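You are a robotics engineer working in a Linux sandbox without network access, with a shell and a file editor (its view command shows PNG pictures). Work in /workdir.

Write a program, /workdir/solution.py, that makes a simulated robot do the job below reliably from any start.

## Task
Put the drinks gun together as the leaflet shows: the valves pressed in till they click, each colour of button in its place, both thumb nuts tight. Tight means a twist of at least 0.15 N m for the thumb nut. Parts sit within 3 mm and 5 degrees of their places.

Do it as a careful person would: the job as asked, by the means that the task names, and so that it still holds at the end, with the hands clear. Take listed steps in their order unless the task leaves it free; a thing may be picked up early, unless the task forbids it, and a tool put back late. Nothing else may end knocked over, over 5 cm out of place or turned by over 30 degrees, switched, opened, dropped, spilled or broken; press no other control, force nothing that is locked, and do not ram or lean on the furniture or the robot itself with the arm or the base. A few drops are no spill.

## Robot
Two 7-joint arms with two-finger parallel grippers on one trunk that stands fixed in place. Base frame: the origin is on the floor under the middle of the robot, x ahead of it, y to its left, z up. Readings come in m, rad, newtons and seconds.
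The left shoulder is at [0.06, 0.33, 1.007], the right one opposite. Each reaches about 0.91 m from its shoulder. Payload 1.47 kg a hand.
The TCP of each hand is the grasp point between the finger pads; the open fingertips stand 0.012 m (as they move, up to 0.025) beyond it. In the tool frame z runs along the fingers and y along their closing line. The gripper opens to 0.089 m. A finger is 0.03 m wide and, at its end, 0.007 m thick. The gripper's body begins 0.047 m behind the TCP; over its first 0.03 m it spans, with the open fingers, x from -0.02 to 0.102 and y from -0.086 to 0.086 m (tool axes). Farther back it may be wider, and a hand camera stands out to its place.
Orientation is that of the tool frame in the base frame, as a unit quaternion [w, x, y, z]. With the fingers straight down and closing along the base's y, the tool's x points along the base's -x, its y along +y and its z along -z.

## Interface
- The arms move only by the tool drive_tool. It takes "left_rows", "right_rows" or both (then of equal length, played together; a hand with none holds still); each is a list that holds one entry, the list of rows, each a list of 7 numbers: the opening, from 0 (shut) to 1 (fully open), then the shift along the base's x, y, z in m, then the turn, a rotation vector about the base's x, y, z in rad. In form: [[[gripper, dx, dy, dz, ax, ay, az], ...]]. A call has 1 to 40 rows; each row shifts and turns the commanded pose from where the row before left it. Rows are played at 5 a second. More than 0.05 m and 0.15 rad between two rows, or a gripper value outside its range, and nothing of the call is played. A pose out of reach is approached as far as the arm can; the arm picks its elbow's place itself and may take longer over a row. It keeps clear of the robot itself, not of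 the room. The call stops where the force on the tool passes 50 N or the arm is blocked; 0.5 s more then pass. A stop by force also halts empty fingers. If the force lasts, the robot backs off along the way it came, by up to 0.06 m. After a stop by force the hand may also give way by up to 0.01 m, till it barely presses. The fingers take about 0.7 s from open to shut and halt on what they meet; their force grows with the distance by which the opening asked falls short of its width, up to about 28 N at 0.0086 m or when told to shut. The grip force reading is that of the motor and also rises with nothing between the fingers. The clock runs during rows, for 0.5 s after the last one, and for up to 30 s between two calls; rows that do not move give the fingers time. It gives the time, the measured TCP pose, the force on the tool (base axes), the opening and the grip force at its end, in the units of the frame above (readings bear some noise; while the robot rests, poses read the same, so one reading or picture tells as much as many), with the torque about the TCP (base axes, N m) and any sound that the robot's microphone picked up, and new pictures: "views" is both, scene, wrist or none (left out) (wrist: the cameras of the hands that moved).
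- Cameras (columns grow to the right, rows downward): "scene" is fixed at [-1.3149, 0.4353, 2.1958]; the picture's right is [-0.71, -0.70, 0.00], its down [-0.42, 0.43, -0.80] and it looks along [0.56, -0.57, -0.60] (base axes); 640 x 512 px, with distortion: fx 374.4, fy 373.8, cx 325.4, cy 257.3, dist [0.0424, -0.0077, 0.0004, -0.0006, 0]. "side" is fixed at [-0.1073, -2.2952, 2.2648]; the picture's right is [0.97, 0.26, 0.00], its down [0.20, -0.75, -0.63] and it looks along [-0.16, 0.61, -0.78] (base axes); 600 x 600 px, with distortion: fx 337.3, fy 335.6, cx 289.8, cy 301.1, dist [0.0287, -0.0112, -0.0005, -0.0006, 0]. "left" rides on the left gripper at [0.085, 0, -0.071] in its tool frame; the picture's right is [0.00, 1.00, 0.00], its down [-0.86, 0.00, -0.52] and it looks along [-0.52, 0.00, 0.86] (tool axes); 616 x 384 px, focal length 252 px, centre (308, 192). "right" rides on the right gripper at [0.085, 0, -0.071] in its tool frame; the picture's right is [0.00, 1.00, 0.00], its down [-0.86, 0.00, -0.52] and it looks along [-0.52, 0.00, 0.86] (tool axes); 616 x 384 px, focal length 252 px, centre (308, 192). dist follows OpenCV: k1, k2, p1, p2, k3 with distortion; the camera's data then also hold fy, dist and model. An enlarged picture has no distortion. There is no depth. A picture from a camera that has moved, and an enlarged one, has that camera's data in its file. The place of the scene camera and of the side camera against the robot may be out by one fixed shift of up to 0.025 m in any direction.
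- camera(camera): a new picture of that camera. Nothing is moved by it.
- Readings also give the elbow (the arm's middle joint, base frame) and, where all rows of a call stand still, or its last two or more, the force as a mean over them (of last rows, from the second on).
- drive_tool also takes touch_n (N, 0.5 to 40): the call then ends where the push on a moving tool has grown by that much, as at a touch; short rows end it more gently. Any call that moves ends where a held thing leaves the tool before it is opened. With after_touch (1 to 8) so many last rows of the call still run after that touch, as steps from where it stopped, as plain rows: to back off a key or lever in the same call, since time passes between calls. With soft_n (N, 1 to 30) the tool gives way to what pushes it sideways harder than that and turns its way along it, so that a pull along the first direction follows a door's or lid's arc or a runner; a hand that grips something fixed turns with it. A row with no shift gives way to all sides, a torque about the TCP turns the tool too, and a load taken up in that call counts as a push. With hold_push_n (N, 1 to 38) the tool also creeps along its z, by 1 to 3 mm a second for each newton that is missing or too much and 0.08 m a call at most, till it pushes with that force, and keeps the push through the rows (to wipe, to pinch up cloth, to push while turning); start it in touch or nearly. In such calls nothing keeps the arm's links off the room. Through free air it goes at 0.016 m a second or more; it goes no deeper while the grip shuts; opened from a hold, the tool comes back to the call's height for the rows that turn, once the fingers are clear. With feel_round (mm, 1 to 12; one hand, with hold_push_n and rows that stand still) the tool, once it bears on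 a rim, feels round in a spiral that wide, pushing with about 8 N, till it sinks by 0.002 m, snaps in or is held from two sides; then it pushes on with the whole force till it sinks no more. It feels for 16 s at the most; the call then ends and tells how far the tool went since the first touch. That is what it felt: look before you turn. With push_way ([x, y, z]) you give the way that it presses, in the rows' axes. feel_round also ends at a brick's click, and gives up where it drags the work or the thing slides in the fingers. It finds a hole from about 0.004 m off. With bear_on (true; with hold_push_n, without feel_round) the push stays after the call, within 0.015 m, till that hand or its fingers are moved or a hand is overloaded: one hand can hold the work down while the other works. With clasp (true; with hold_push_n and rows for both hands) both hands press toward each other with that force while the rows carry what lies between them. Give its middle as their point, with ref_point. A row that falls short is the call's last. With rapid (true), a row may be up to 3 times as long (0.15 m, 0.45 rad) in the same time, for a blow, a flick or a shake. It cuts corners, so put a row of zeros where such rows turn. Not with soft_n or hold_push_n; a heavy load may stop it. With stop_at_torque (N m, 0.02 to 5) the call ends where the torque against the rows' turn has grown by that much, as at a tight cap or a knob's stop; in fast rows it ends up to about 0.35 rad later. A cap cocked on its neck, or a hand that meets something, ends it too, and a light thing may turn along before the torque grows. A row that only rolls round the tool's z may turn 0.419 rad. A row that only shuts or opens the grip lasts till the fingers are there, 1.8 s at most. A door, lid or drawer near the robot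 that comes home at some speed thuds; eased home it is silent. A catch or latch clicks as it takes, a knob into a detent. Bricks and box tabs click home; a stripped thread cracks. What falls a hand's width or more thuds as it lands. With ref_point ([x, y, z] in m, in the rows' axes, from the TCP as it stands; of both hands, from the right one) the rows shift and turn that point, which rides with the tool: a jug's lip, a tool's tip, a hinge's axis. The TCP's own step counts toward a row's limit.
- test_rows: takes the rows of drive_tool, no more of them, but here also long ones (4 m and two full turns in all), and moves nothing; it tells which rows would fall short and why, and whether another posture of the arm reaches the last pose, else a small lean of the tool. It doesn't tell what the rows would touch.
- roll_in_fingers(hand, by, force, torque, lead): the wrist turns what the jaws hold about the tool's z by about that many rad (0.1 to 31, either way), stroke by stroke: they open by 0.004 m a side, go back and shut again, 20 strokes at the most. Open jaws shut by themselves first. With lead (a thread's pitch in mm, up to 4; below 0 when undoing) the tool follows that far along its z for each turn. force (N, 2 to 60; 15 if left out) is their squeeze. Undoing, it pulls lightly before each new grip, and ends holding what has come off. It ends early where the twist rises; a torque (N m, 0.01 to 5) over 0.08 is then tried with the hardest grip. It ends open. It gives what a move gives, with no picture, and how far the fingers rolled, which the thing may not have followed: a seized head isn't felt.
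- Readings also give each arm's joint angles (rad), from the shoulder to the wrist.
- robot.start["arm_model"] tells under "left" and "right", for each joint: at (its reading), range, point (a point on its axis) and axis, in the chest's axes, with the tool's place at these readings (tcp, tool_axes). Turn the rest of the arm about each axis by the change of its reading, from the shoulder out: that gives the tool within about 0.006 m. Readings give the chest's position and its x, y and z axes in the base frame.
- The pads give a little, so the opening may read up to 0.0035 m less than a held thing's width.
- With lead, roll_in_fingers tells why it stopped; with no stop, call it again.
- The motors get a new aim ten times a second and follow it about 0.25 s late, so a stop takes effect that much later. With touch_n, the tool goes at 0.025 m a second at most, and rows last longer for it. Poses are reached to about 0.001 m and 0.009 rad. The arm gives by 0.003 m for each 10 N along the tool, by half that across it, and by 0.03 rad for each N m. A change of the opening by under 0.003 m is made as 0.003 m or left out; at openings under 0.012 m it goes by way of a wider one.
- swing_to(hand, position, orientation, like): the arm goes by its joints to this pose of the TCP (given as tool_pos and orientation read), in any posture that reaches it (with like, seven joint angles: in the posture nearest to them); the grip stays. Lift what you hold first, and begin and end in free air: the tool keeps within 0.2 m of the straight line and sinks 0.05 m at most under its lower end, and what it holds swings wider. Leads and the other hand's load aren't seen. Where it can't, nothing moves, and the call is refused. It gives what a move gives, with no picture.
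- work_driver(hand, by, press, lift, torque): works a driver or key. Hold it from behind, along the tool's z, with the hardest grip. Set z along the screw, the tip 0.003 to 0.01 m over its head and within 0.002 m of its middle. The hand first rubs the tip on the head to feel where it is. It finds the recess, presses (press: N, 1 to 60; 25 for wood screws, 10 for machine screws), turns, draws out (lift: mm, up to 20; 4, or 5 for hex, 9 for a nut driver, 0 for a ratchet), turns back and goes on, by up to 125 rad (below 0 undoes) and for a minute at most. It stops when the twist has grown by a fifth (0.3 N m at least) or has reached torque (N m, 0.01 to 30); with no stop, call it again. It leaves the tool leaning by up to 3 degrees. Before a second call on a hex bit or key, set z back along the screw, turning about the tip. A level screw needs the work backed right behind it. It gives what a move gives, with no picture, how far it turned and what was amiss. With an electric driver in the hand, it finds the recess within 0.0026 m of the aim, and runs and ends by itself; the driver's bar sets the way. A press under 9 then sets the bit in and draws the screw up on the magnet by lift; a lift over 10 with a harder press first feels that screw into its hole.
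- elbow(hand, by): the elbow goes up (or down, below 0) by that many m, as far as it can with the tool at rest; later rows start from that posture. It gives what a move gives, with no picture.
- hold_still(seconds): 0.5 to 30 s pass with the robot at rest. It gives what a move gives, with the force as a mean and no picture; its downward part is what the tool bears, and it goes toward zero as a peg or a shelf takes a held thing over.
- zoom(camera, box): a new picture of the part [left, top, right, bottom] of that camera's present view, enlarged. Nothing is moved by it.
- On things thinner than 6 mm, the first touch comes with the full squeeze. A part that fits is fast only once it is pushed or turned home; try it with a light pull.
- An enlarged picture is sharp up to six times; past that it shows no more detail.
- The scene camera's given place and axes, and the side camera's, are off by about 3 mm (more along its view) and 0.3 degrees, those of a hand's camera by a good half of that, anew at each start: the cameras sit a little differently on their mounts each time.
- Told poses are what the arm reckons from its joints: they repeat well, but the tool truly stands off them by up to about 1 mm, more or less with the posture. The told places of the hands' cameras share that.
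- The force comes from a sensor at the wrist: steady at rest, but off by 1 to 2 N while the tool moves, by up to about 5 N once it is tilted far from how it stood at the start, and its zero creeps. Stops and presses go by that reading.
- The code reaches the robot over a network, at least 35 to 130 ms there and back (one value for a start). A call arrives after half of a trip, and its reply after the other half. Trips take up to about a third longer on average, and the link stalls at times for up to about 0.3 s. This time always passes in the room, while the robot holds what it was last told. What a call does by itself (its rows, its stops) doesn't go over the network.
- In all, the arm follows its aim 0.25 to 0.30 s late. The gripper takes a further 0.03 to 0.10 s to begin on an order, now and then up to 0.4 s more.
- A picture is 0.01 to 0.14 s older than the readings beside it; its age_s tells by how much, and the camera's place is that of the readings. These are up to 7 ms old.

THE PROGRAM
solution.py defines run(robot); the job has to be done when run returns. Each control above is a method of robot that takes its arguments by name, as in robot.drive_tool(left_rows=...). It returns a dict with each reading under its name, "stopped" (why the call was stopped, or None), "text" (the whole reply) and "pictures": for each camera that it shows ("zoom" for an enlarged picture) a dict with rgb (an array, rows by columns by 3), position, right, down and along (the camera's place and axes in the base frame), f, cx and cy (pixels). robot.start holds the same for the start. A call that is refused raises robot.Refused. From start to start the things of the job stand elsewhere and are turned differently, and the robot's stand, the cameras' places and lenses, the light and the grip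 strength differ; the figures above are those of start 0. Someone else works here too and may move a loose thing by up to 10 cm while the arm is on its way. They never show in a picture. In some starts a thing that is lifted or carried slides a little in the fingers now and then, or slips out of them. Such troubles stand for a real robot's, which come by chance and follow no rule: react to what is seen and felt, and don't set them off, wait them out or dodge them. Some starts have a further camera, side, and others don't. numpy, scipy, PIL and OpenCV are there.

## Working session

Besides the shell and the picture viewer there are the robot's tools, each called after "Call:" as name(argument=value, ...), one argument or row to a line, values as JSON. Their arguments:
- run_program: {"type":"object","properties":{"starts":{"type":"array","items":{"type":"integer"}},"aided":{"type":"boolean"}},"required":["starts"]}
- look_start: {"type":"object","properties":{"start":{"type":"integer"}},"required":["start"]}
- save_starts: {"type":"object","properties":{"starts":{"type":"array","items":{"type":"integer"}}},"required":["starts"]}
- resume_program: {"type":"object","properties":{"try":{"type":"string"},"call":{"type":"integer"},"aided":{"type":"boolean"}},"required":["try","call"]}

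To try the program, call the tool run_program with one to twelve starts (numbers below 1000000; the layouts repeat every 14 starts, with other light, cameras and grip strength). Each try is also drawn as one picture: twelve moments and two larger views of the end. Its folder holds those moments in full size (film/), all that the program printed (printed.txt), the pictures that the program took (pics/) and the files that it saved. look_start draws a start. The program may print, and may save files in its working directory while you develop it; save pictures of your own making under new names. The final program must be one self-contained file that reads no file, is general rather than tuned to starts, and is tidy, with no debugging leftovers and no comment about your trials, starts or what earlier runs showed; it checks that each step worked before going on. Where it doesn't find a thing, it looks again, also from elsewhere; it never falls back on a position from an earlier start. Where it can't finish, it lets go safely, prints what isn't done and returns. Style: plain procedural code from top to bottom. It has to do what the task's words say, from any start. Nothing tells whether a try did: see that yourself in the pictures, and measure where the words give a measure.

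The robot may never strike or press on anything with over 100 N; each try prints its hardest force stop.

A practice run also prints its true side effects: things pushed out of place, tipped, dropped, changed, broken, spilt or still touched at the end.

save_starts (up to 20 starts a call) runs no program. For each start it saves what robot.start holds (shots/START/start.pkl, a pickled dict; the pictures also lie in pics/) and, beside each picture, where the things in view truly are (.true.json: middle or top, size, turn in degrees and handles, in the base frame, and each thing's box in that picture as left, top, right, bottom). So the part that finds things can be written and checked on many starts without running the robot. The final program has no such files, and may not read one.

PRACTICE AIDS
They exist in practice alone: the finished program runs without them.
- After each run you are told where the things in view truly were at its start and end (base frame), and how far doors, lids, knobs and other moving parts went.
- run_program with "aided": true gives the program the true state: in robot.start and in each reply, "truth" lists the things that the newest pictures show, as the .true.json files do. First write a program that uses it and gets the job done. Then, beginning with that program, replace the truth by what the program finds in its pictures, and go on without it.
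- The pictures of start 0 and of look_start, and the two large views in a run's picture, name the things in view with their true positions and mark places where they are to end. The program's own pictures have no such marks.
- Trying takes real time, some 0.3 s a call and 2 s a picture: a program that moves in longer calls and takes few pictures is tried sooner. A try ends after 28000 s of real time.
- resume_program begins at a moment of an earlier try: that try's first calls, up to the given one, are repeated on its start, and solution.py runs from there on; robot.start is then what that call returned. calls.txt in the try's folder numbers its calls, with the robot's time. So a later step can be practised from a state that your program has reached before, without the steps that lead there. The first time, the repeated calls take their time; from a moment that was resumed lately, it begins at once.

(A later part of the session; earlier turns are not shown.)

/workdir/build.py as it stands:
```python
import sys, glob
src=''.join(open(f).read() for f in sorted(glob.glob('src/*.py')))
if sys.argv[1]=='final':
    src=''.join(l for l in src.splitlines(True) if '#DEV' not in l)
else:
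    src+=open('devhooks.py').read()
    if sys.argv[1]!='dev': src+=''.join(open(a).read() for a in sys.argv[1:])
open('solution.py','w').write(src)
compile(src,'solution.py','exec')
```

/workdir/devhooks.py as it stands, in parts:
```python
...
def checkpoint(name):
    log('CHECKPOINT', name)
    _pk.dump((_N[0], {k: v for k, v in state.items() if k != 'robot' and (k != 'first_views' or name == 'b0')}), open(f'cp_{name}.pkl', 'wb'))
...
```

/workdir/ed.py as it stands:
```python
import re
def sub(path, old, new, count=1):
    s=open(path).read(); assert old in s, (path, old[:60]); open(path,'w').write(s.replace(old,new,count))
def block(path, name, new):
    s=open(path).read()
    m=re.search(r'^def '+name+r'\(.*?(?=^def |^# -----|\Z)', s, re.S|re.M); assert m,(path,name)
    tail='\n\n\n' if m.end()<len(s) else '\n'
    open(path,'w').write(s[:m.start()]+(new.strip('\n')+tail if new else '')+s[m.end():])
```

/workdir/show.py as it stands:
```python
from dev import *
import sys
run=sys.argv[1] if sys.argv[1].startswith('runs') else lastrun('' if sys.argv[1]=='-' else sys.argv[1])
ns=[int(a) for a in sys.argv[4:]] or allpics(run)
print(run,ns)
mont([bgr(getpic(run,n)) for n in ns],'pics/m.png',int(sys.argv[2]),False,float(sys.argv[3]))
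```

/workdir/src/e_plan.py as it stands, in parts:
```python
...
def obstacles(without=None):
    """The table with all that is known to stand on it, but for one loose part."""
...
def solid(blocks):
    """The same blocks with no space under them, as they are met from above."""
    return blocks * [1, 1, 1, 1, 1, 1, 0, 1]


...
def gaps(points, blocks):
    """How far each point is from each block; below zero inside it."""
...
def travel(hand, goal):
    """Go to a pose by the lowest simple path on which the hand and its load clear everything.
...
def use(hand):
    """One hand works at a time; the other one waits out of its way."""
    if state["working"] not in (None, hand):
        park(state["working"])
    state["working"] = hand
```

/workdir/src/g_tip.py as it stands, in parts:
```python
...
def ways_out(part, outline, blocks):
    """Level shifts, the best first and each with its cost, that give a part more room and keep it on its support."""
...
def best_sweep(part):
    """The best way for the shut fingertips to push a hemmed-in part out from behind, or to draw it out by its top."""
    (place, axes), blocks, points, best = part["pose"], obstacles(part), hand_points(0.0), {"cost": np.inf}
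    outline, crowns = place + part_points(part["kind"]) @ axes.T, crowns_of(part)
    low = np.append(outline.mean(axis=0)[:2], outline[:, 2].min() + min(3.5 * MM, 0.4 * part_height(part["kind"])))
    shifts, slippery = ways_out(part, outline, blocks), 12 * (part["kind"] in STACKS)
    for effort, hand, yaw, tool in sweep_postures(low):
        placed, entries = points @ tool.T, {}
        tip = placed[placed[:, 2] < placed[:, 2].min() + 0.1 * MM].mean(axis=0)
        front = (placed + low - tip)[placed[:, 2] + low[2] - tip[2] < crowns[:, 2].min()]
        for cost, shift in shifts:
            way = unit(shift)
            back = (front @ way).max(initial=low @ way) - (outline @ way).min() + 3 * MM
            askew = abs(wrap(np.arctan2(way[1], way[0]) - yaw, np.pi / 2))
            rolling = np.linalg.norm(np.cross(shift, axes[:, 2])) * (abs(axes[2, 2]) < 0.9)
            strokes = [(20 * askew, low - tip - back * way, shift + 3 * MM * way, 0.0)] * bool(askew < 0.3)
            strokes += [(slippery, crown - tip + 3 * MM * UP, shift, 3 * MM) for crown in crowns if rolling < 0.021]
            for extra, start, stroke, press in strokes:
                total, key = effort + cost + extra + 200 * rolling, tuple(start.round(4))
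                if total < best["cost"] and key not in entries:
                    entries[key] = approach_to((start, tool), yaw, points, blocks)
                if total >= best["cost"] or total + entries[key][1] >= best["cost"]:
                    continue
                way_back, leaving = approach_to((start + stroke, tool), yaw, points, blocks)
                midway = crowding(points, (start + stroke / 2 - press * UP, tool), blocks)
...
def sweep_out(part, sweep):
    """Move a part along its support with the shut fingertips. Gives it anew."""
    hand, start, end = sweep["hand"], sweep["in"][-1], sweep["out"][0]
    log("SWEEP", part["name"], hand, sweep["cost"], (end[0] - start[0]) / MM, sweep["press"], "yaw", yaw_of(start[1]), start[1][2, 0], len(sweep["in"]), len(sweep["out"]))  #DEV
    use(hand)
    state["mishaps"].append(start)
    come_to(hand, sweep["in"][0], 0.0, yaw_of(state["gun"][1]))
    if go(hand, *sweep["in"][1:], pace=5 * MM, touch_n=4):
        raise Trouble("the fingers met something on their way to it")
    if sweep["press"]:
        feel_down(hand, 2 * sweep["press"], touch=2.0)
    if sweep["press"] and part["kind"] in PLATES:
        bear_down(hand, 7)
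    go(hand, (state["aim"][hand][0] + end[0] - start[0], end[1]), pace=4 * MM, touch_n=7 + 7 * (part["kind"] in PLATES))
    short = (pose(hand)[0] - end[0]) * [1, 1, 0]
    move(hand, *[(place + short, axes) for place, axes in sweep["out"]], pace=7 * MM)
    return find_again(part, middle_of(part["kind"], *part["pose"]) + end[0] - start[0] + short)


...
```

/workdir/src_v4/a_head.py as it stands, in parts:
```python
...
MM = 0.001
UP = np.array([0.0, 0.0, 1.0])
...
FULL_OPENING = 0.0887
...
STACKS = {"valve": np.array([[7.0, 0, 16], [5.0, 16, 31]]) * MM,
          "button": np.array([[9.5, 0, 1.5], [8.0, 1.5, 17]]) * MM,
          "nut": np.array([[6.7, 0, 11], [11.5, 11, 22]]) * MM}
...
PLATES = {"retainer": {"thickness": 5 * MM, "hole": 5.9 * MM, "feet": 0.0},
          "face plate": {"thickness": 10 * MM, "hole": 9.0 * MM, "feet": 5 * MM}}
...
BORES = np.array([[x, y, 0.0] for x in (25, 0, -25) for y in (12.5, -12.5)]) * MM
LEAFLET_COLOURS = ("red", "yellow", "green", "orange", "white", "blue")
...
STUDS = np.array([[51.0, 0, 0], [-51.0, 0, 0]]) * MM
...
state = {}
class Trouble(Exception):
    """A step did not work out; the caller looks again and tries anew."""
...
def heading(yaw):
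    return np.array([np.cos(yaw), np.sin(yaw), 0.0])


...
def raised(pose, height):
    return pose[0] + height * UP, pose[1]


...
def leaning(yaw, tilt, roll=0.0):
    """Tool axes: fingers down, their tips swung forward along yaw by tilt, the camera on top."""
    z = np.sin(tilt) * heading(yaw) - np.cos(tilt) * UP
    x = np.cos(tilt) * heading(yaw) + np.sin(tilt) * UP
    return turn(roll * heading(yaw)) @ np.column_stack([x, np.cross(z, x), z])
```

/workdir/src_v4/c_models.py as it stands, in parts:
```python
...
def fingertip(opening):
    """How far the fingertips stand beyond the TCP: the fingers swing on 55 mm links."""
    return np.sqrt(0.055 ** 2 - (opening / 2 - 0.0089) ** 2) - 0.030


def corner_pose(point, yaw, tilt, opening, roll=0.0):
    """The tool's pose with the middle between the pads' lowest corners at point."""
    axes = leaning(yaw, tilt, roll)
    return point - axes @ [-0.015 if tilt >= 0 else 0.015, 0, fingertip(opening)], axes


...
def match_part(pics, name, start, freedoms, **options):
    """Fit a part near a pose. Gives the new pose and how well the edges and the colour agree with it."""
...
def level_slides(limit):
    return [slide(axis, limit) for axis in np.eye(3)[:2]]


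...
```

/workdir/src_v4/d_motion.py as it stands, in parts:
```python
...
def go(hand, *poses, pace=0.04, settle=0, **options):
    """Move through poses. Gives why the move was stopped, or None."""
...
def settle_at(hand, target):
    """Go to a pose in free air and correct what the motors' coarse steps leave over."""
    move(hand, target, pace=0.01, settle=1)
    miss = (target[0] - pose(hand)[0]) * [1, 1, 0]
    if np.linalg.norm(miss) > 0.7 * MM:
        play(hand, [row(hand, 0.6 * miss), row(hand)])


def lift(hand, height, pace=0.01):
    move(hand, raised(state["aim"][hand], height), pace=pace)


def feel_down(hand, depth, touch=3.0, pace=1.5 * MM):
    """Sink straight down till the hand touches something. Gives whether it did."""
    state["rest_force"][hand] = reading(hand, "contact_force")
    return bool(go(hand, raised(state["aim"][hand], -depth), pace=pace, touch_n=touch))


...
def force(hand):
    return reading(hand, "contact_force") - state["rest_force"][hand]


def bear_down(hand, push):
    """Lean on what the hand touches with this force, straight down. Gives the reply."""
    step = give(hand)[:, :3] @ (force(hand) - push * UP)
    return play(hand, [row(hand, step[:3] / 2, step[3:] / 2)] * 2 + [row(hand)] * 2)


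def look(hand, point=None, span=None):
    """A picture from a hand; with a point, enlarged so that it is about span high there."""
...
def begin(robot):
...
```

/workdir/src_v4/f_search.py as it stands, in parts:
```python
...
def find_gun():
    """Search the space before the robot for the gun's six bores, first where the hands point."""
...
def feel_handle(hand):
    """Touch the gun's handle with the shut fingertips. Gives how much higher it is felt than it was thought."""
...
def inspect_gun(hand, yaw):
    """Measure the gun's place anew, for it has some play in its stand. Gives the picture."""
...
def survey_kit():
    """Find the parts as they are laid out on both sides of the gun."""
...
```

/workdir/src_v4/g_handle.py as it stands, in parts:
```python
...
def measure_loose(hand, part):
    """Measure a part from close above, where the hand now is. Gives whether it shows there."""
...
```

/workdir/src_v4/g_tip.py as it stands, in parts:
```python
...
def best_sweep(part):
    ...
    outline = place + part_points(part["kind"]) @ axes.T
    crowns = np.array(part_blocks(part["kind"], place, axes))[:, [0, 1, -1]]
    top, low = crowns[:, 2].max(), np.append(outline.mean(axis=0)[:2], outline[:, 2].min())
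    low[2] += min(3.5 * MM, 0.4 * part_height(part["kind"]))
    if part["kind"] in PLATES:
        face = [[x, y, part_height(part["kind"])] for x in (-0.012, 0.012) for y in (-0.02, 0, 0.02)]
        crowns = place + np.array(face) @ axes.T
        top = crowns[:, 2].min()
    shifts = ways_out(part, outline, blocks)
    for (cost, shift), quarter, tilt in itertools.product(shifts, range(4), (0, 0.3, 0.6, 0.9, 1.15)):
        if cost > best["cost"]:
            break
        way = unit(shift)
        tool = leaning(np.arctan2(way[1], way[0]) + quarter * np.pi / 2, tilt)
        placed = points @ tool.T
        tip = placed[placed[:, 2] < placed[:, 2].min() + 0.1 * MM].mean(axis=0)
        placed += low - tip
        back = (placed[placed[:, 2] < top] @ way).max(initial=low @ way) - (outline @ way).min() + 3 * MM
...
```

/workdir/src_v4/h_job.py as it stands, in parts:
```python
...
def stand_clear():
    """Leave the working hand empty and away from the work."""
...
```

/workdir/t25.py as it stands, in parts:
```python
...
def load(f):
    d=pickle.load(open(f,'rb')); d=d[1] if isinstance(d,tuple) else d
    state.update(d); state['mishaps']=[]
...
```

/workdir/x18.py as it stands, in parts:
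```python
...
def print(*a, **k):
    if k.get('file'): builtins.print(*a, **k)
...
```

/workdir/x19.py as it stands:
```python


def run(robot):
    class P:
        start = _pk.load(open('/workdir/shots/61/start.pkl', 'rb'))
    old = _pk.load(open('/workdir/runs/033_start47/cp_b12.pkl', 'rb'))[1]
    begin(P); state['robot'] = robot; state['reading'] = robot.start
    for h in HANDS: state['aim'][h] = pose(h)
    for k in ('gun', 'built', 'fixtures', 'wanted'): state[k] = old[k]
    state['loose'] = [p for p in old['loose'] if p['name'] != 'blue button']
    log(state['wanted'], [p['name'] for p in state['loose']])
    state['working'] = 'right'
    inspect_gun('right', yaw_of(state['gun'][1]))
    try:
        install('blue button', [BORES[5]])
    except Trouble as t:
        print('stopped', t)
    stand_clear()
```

View /workdir/runs/037_start61/film.png

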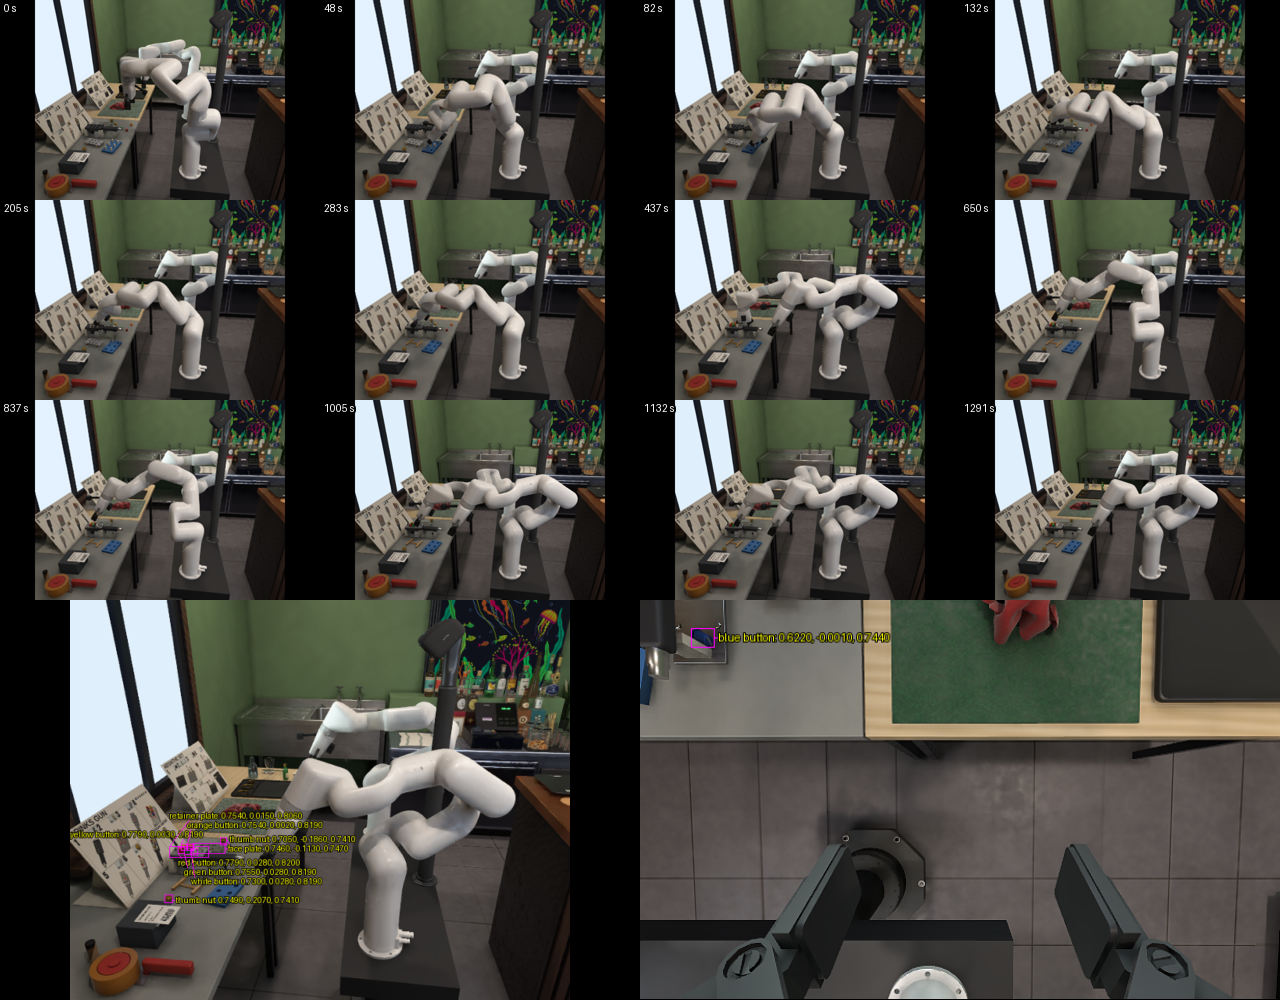

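```bash
cd /workdir && ./L runs/037_start61 | awk '/^\[(49|5[0-9]|6[0-2])\]/' | cut -c1-220; ./L runs/037_start61 | grep locate | cut -c1-200 | head; python3 show.py runs/037_start61 2 1.0 $(ls runs/037_start61/p00*.pkl | sed -E 's/.*p0*([0-9]+).pkl/\1/' | awk '$1>=30 && $1<=35 || $1>=80 && $1<=85' | tr '\n' ' ')
```

```text
[49] test ['every row is in reach', "{'every row is in reach': ''}"]
[50] drive r 9 t 917.5 [601.9 -59.9 818. ] F [-0.45, 0.99, 0.54] M [-0.14, 0.02, -0.1] w 0.0 22.6 
[51] drive r 18 {'touch_n': 4} t 921.7 [622. -25.3 778.4] F [-0.4, 0.7, 0.7] M [-0.16, 0.01, -0.09] w 0.0 22.7 
[52] drive r 5 {'touch_n': 2.0} t 923.3 [622.7 -25.4 773.4] F [-0.5, 0.8, 2.7] M [-0.15, 0.05, -0.08] w 0.0 22.4 
[53] drive r 12 {'touch_n': 7} t 926.2 [609.6 -68.7 772.4] F [-0.6, 1.0, 0.8] M [-0.18, 0.01, -0.13] w 0.0 22.6 
[54] drive r 7 t 928.2 [609. -69.4 819.5] F [-0.5, 1.0, 0.6] M [-0.15, 0.01, -0.12] w 0.0 22.5 
[55] test ['every row is in reach', "{'every row is in reach': ''}"]
[56] drive r 9 t 930.7 [531.8 -47.1 829.6] F [-0.87, 0.7, 0.4] M [-0.07, -0.06, -0.05] w 88.8 0.0 
[58] test ['every row is in reach', "{'every row is in reach': ''}"]
[59] drive r 6 t 932.7 [ 532.2 -177.5 829.5] F [-0.68, 0.4, 0.08] M [-0.07, -0.06, -0.04] w 88.8 0.0 
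[60] locate blue button [608.23 -46.67 743.27] [611.14 -34.83 764.31] [-0.01 -0.99 -0.12] 0.196 gap 21.309 False
[60] TROUBLE blue button it did not stay where it was put
[61] drive r 6 t 937.1 [ 532. -177.4 875.1] F [-0.6, 0.9, 0.2] M [-0.12, -0.07, -0.08] w 88.8 0.2 
[62] test ['every row is in reach', "{'every row is in reach': ''}"]
[35] locate blue button [621.74 -4.07 741.02] [620.44 -2.55 740.19] [-0.41 -0.91 -0.1 ] 0.468 gap -2.498 False
[60] locate blue button [608.23 -46.67 743.27] [611.14 -34.83 764.31] [-0.01 -0.99 -0.12] 0.196 gap 21.309 False
[85] locate blue button [629.49 6.55 741.02] [621.37 -1.15 744.16] [-0.39 -0.91 -0.13] 0.455 gap 0.703 False
runs/037_start61 [32, 35, 82, 85]
```

View /workdir/pics/m.png

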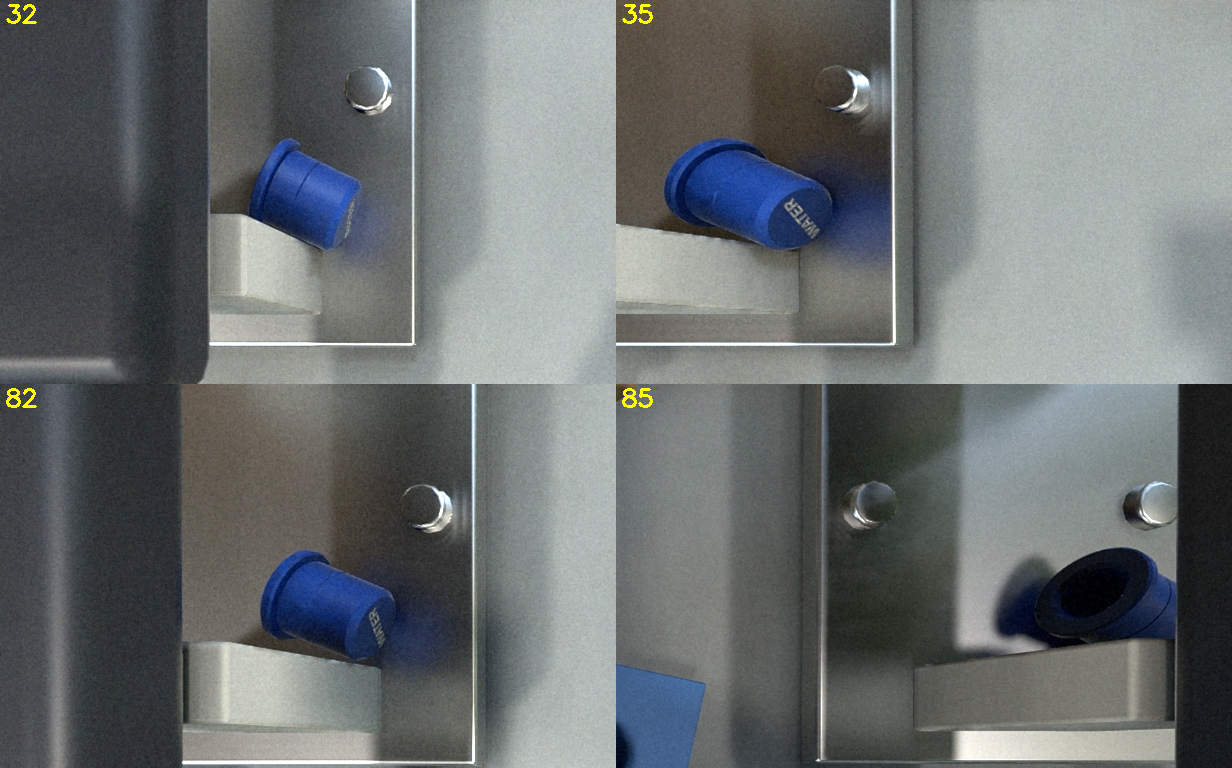

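```bash
cd /workdir && cat > x20.py <<'E'


import builtins
def run(robot):
    steps = [("valve", [bore]) for bore in BORES] + [("retainer", [np.zeros(3)])]
    steps += [(f"{colour} button", [bore]) for colour, bore in zip(LEAFLET_COLOURS, BORES)]
    steps += [("face plate", [np.zeros(3)]), ("nut", STUDS), ("nut", STUDS)]
    begin(robot)
    state["wanted"] = [name for name, _ in steps]
    find_gun(); state["gun"] = raised(state["gun"], feel_handle(state["working"])); survey_kit(); checkpoint("b0")
    parts = [p for p in state['loose'] if p['kind'] == 'button']
    part = max(parts, key=lambda p: gaps(p['pose'][0][None], solid(obstacles(p)[1:])).min())
    hand = 'left' if part['pose'][0][1] > 0.015 else 'right'
    use(hand); inspect_gun(hand, 0.0)
    sign = 1
    for tilt, opening, push, ang in [(0, 0, 2, 0), (0, 0, 7, 0), (0.65, 0, 2, 0), (0.65, 0, 7, 0), (0.65, 0, 7, np.pi / 2), (0.3, 0, 4, 0), (0, 0.008, 4, 0), (0.65, 0.008, 4, 0), (0.65, 0.008, 4, np.pi / 2), (1.1, 0, 4, 0), (0.65, 0.014, 4, 0), (0, 0.014, 4, 0)]:
        top = part['pose'][0] + 17 * MM * UP
        state['jaws'][hand] = FULL_OPENING
        travel(hand, raised(corner_pose(top, 0, 0.6, 0.02), 0.05)); measure_loose(hand, part)
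        p0 = part['pose'][0]; top = p0 + 17 * MM * UP
        target = corner_pose(top, 0, tilt, opening)
        if tilt == 0: target = top + UP * fingertip(opening), leaning(0, 0)
        state['jaws'][hand] = opening
        travel(hand, raised(target, 0.02)); settle_at(hand, raised(target, 5 * MM))
        feel_down(hand, 10 * MM, touch=2.0)
        if push > 2: bear_down(hand, push)
        f0 = force(hand)[2]; sign = -sign
        go(hand, (state['aim'][hand][0] + sign * 0.012 * heading(ang), target[1]), pace=3 * MM, touch_n=14, settle=1)
        f1 = force(hand)
        lift(hand, 0.03)
        state['jaws'][hand] = FULL_OPENING
        travel(hand, raised(corner_pose(top, 0, 0.6, 0.02), 0.05))
        best = max((match_part([pic], part['name'], (p0 + sign * s * heading(ang), part['pose'][1]), level_slides(6 * MM), step=0.7 * MM) for pic in [look(hand, top, 0.08)] for s in (0.002, 0.01)), key=lambda f: f[1])
        part['pose'] = best[0]
        builtins.print(tilt, opening, push, round(ang, 1), sign, 'F', round(f0, 1), np.round(f1, 1), 'moved', np.round((best[0][0] - p0) / MM, 1), round(best[1], 2))
    stand_clear()
E
python3 build.py x20.py
```

```text
(no output)
```

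Call:
run_program(
  starts=[1],
)

```text
start 1: the program ran to its end; ended at 229 s after 214 calls; force stops 0; side effects: none; picture: runs/038_start1/film.png
truly, at the start (base frame, m): red button middle [0.705, -0.169, 0.738], turned -97.0 degrees; yellow button middle [0.527, -0.107, 0.738], turned -92.0 degrees; green button middle [0.517, -0.002, 0.738], turned -107.0 degrees; orange button middle [0.578, -0.195, 0.738], turned -115.0 degrees; white button middle [0.619, -0.088, 0.738], turned -60.0 degrees; blue button middle [0.564, -0.144, 0.738], turned -98.0 degrees; retainer plate middle [0.688, 0.116, 0.744], turned -80.0 degrees; face plate middle [0.734, -0.084, 0.747], turned -90.0 degrees; valve cartridge middle [0.542, 0.187, 0.749], turned -97.0 degrees; valve cartridge middle [0.537, 0.145, 0.749], turned -97.0 degrees; valve cartridge middle [0.532, 0.104, 0.749], turned -97.0 degrees; valve cartridge middle [0.583, 0.182, 0.749], turned -97.0 degrees; valve cartridge middle [0.579, 0.141, 0.749], turned -97.0 degrees; valve cartridge middle [0.574, 0.099, 0.749], turned -97.0 degrees; thumb nut middle [0.791, 0.103, 0.741], turned -96.0 degrees; thumb nut middle [0.78, -0.159, 0.741], turned -109.0 degrees
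truly, at the end (base frame, m): red button middle [0.705, -0.169, 0.738], turned -97.0 degrees; yellow button middle [0.527, -0.107, 0.738], turned -92.0 degrees; green button middle [0.517, -0.002, 0.738], turned -107.0 degrees; orange button middle [0.578, -0.195, 0.738], turned -115.0 degrees; white button middle [0.671, -0.162, 0.738], turned -39.0 degrees; blue button middle [0.564, -0.144, 0.738], turned -98.0 degrees; retainer plate middle [0.688, 0.116, 0.744], turned -80.0 degrees; face plate middle [0.734, -0.084, 0.747], turned -90.0 degrees; valve cartridge middle [0.542, 0.187, 0.749], turned -97.0 degrees; valve cartridge middle [0.537, 0.145, 0.749], turned -97.0 degrees; valve cartridge middle [0.532, 0.104, 0.749], turned -97.0 degrees; valve cartridge middle [0.583, 0.182, 0.749], turned -97.0 degrees; valve cartridge middle [0.579, 0.141, 0.749], turned -97.0 degrees; valve cartridge middle [0.574, 0.099, 0.749], turned -97.0 degrees; thumb nut middle [0.791, 0.103, 0.741], turned -96.0 degrees; thumb nut middle [0.78, -0.159, 0.741], turned -109.0 degrees
0 0 2 0 -1 F 0.6 [ 0.2  0.  -0.1] moved [-4.  -0.8  0. ] 0.68
0 0 7 0 1 F 6.5 [-2.2 -0.2  8. ] moved [ 9.2 -0.5  0. ] 0.7
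0.65 0 2 0 -1 F 0.4 [ 0.1  0.  -0.2] moved [-5.1 -0.8  0. ] 0.65
0.65 0 7 0 1 F 7.0 [-2.4 -0.1  7.8] moved [ 9.3 -1.4  0. ] 0.66
0.65 0 7 1.6 -1 F 6.3 [0.  2.  6.6] moved [ -1.9 -12.5   0. ] 0.63
0.3 0 4 0 1 F 4.7 [-1.5 -0.5  5.1] moved [10.4 -1.3  0. ] 0.71
0 0.008 4 0 -1 F 3.7 [ 1.  -0.3  3.9] moved [-12.1  -0.4   0. ] 0.68
0.65 0.008 4 0 1 F 3.1 [-1.6  0.4  5.2] moved [10.  -1.3  0. ] 0.7
0.65 0.008 4 1.6 -1 F 4.5 [-0.6  1.   3.9] moved [ -1.2 -11.7   0. ] 0.67
1.1 0 4 0 1 F 3.7 [-0.8  0.6  3.4] moved [11.3 -0.1  0. ] 0.72
0.65 0.014 4 0 -1 F 4.2 [-0.1  0.2  5.3] moved [-13.1  -0.4   0. ] 0.71
0 0.014 4 0 1 F 4.0 [-1.   0.1  4.3] moved [ 7.1 -6.7  0. ] 0.06
```

```bash
cd /workdir && python3 - <<'E'
from ed import *
sub('src/g_tip.py','''        feel_down(hand, 2 * sweep["press"], touch=2.0)
    if sweep["press"] and part["kind"] in PLATES:
        bear_down(hand, 7)
''','''        if not feel_down(hand, 3 * sweep["press"], touch=2.0):
            raise Trouble("the fingers did not find its top")
        bear_down(hand, 7)
''')
sub('src/g_tip.py','''(slippery, crown''','''(0, crown''')
sub('src/g_tip.py','''    shifts, slippery = ways_out(part, outline, blocks), 12 * (part["kind"] in STACKS)
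''','''    shifts = ways_out(part, outline, blocks)
''')
E
python3 build.py x19.py
```

```text
(no output)
```

Call:
resume_program(
  try="034_start61",
  call=537,
)

```text
start 61: the program ran to its end; ended at 1270 s after 302 calls; force stops 0; side effects: none; picture: runs/039_start61/film.png
truly, at the start (base frame, m): red button middle [0.539, -0.062, 0.738], turned -67.0 degrees; yellow button middle [0.656, -0.143, 0.738], turned -73.0 degrees; green button middle [0.589, -0.084, 0.738], turned -102.0 degrees; orange button middle [0.524, -0.146, 0.738], turned -122.0 degrees; white button middle [0.651, -0.094, 0.738], turned -73.0 degrees; blue button middle [0.7, -0.04, 0.738], turned -95.0 degrees; retainer plate middle [0.718, 0.123, 0.744], turned -103.0 degrees; face plate middle [0.746, -0.113, 0.747], turned -90.0 degrees; valve cartridge middle [0.569, 0.199, 0.749], turned -102.0 degrees; valve cartridge middle [0.56, 0.158, 0.749], turned -102.0 degrees; valve cartridge middle [0.551, 0.116, 0.749], turned -102.0 degrees; valve cartridge middle [0.61, 0.19, 0.749], turned -102.0 degrees; valve cartridge middle [0.601, 0.149, 0.749], turned -102.0 degrees; valve cartridge middle [0.592, 0.108, 0.749], turned -102.0 degrees; thumb nut middle [0.749, 0.207, 0.741], turned -89.0 degrees; thumb nut middle [0.705, -0.186, 0.741], turned -100.0 degrees
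truly, at the end (base frame, m): red button middle [0.779, 0.028, 0.82], turned -88.0 degrees; yellow button middle [0.78, 0.003, 0.819], turned -93.0 degrees; green button middle [0.755, 0.028, 0.819], turned -95.0 degrees; orange button middle [0.754, 0.002, 0.819], turned -89.0 degrees; white button middle [0.73, 0.027, 0.819], turned -85.0 degrees; blue button middle [0.622, 0.0, 0.744], turned -30.0 degrees; retainer plate middle [0.754, 0.015, 0.806], turned -90.0 degrees; face plate middle [0.746, -0.113, 0.747], turned -90.0 degrees; valve cartridge middle [0.73, 0.002, 0.803], turned -117.0 degrees; thumb nut middle [0.749, 0.207, 0.741], turned -89.0 degrees; thumb nut middle [0.705, -0.186, 0.741], turned -100.0 degrees; shipping label middle [0.698, 0.355, 0.805], turned -90.0 degrees
blue button: it did not stay where it was put
blue button: no hand has the room and the reach to take it and put it in
blue button: no hand has the room and the reach to take it and put it in
blue button: the fingers met something on their way to it
blue button: the fingers met something on their way to it
blue button: the fingers met something on their way to it
blue button: the fingers met something on their way to it
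blue button: the fingers met something on their way to it
blue button: the fingers met something on their way to it
stopped the blue button could not be fitted
```

```bash
cd /workdir && ./S runs/039_start61 | head -40; ./L runs/039_start61 | awk '/^\[(5[0-6])\]/' | cut -c1-220; ./L runs/039_start61 | grep -B4 "fingers met" | cut -c1-220 | head -20
```

```text
== runs/039_start61
[35] locate blue button [619.57 -4.95 742.85] [-0.42 -0.89 -0.15] 0.494 gap -0.784 False
[36] SWEEP blue button right 35.928 [ -7.76 -28.98 0. ] 0.003 yaw -0.563 0.268 3 2
[56] TROUBLE blue button it did not stay where it was put
[81] locate blue button [621. -0.21 743.8 ] [-0.32 -0.94 -0.11] 0.431 gap 0.482 False
[82] TROUBLE blue button no hand has the room and the reach to take it and put it in
[107] locate blue button [621.14 -0.17 743.93] [-0.31 -0.94 -0.12] 0.447 gap 0.53 False
[108] TROUBLE blue button no hand has the room and the reach to take it and put it in
[133] locate blue button [621.35 0.32 743.76] [-0.31 -0.94 -0.13] 0.42 gap 0.267 False
[139] locate blue button [592.38 108.43 734.84] [-0.14 -0.09 0.99] 0.436 gap -16.829 False
[140] SWEEP blue button right 36.421 [ 43.47 -11.65 0. ] 0.003 yaw 0.785 0.0 2 2
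[153] locate blue button [634.65 95.22 735.17] [-0.26 0.01 0.96] 0.391 gap -5.45 False
[154] REGRIP blue button right 0.458 yaw 6.232 tilt 0.75 0.484 axis [ 0.47 0. -0.88] 2 0.016 0.029
[164] TROUBLE blue button the fingers met something on their way to it
[185] REGRIP blue button right 0.669 yaw 6.232 tilt 0.5 0.234 axis [ 0.23 0. -0.97] 2 0.016 0.029
[190] TROUBLE blue button the fingers met something on their way to it
[211] REGRIP blue button right 0.876 yaw 6.232 tilt 0.95 0.684 axis [ 0.63 -0. -0.77] 2 0.016 0.029
[221] TROUBLE blue button the fingers met something on their way to it
[242] REGRIP blue button right 0.196 yaw 6.232 tilt 0.25 -0.016 axis [-0.02 0. -1. ] 2 0.016 0.029
[247] TROUBLE blue button the fingers met something on their way to it
[268] REGRIP blue button right 1.045 yaw 6.232 tilt 0.25 -0.016 axis [-0.02 0. -1. ] 2 0.016 0.029
[273] TROUBLE blue button the fingers met something on their way to it
[294] REGRIP blue button right 1.276 yaw 6.023 tilt 0.5 0.24 axis [ 0.24 0. -0.97] 2 0.016 0.029
[299] TROUBLE blue button the fingers met something on their way to it
[50] drive r 8 t 926.4 [604.4 -56.1 818.9] F [-0.8, 1.0, 0.8] M [-0.17, 0.01, -0.17] w 0.0 23.1 
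[51] test ['every row is in reach', "{'every row is in reach': ''}"]
[52] drive r 11 t 929.3 [530.4 -34.5 830.1] F [-0.8, 0.56, 0.2] M [-0.1, -0.07, -0.06] w 88.8 0.2 
[54] test ['every row is in reach', "{'every row is in reach': ''}"]
[55] drive r 6 t 931.3 [ 530.9 -164. 829.2] F [-0.89, 0.43, 0.29] M [-0.09, -0.12, -0.06] w 88.8 0.0 
[56] locate blue button [608.87 -34.13 743.63] [597.19 -15.8 735.59] [ 1. -0.05 0.07] 0.183 gap -4.399 False
[56] TROUBLE blue button it did not stay where it was put
[161] drive r 7 t 1134.0 [626.2 95. 804.7] F [-0.96, 0.87, 0.23] M [-0.07, -0.06, -0.07] w 28.8 0.1 
[162] measure blue button [ 0.3 -0.5 0. ] [637.18 94.6 730.82] 0.298
[163] drive r 2 t 1135.2 [626.2 95. 804.7] F [-1.0, 0.7, 0.3] M [-0.08, -0.07, -0.07] w 28.8 0.1 
[164] drive r 8 {'touch_n': 5} t 1137.5 [626.7 94.8 772.7] F [-0.3, 0.9, 1.3] M [-0.04, -0.06, -0.07] w 28.8 0.2 stopped in row 8 (right hand): touch
[164] TROUBLE blue button the fingers met something on their way to it
--
[187] drive r 6 t 1158.1 [630.7 93.5 802.8] F [-0.59, 0.45, -0.09] M [-0.04, -0.06, -0.02] w 28.8 0.0 
[188] measure blue button [0.4 0.42 0. ] [637.58 95.02 730.82] 0.251
[189] drive r 2 t 1159.2 [630.8 93.7 803.1] F [-0.41, 0.42, -0.05] M [-0.05, -0.05, -0.03] w 28.8 0.1 
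[190] drive r 8 {'touch_n': 5} t 1161.5 [631. 94. 773.2] F [-0.2, 0.3, 0.7] M [-0.02, -0.04, -0.03] w 28.8 0.0 stopped in row 8 (right hand): touch
[190] TROUBLE blue button the fingers met something on their way to it
--
[218] drive r 6 t 1186.5 [621. 94. 801.1] F [-1.11, 0.96, 0.59] M [-0.07, 0.0, -0.1] w 28.8 0.0 
[219] measure blue button [0.62 1.64 0. ] [637.8 96.24 730.82] 0.464
[220] drive r 2 t 1187.7 [622. 95.6 800.7] F [-1.2, 0.8, 0.5] M [-0.08, -0.03, -0.1] w 28.8 0.0 
[221] drive r 9 {'touch_n': 5} t 1190.1 [622. 95.7 771. ] F [-1.2, 0.9, 1.5] M [-0.07, -0.03, -0.11] w 28.8 0.0 stopped in row 9 (right hand): touch
[221] TROUBLE blue button the fingers met something on their way to it
--
[244] drive r 6 t 1211.2 [638.1 94.5 802.9] F [0.0, 0.04, -0.59] M [0.0, 0.01, 0.01] w 28.8 0.1 
[245] measure blue button [0.61 0.43 0. ] [638.41 96.68 730.82] 0.256
```

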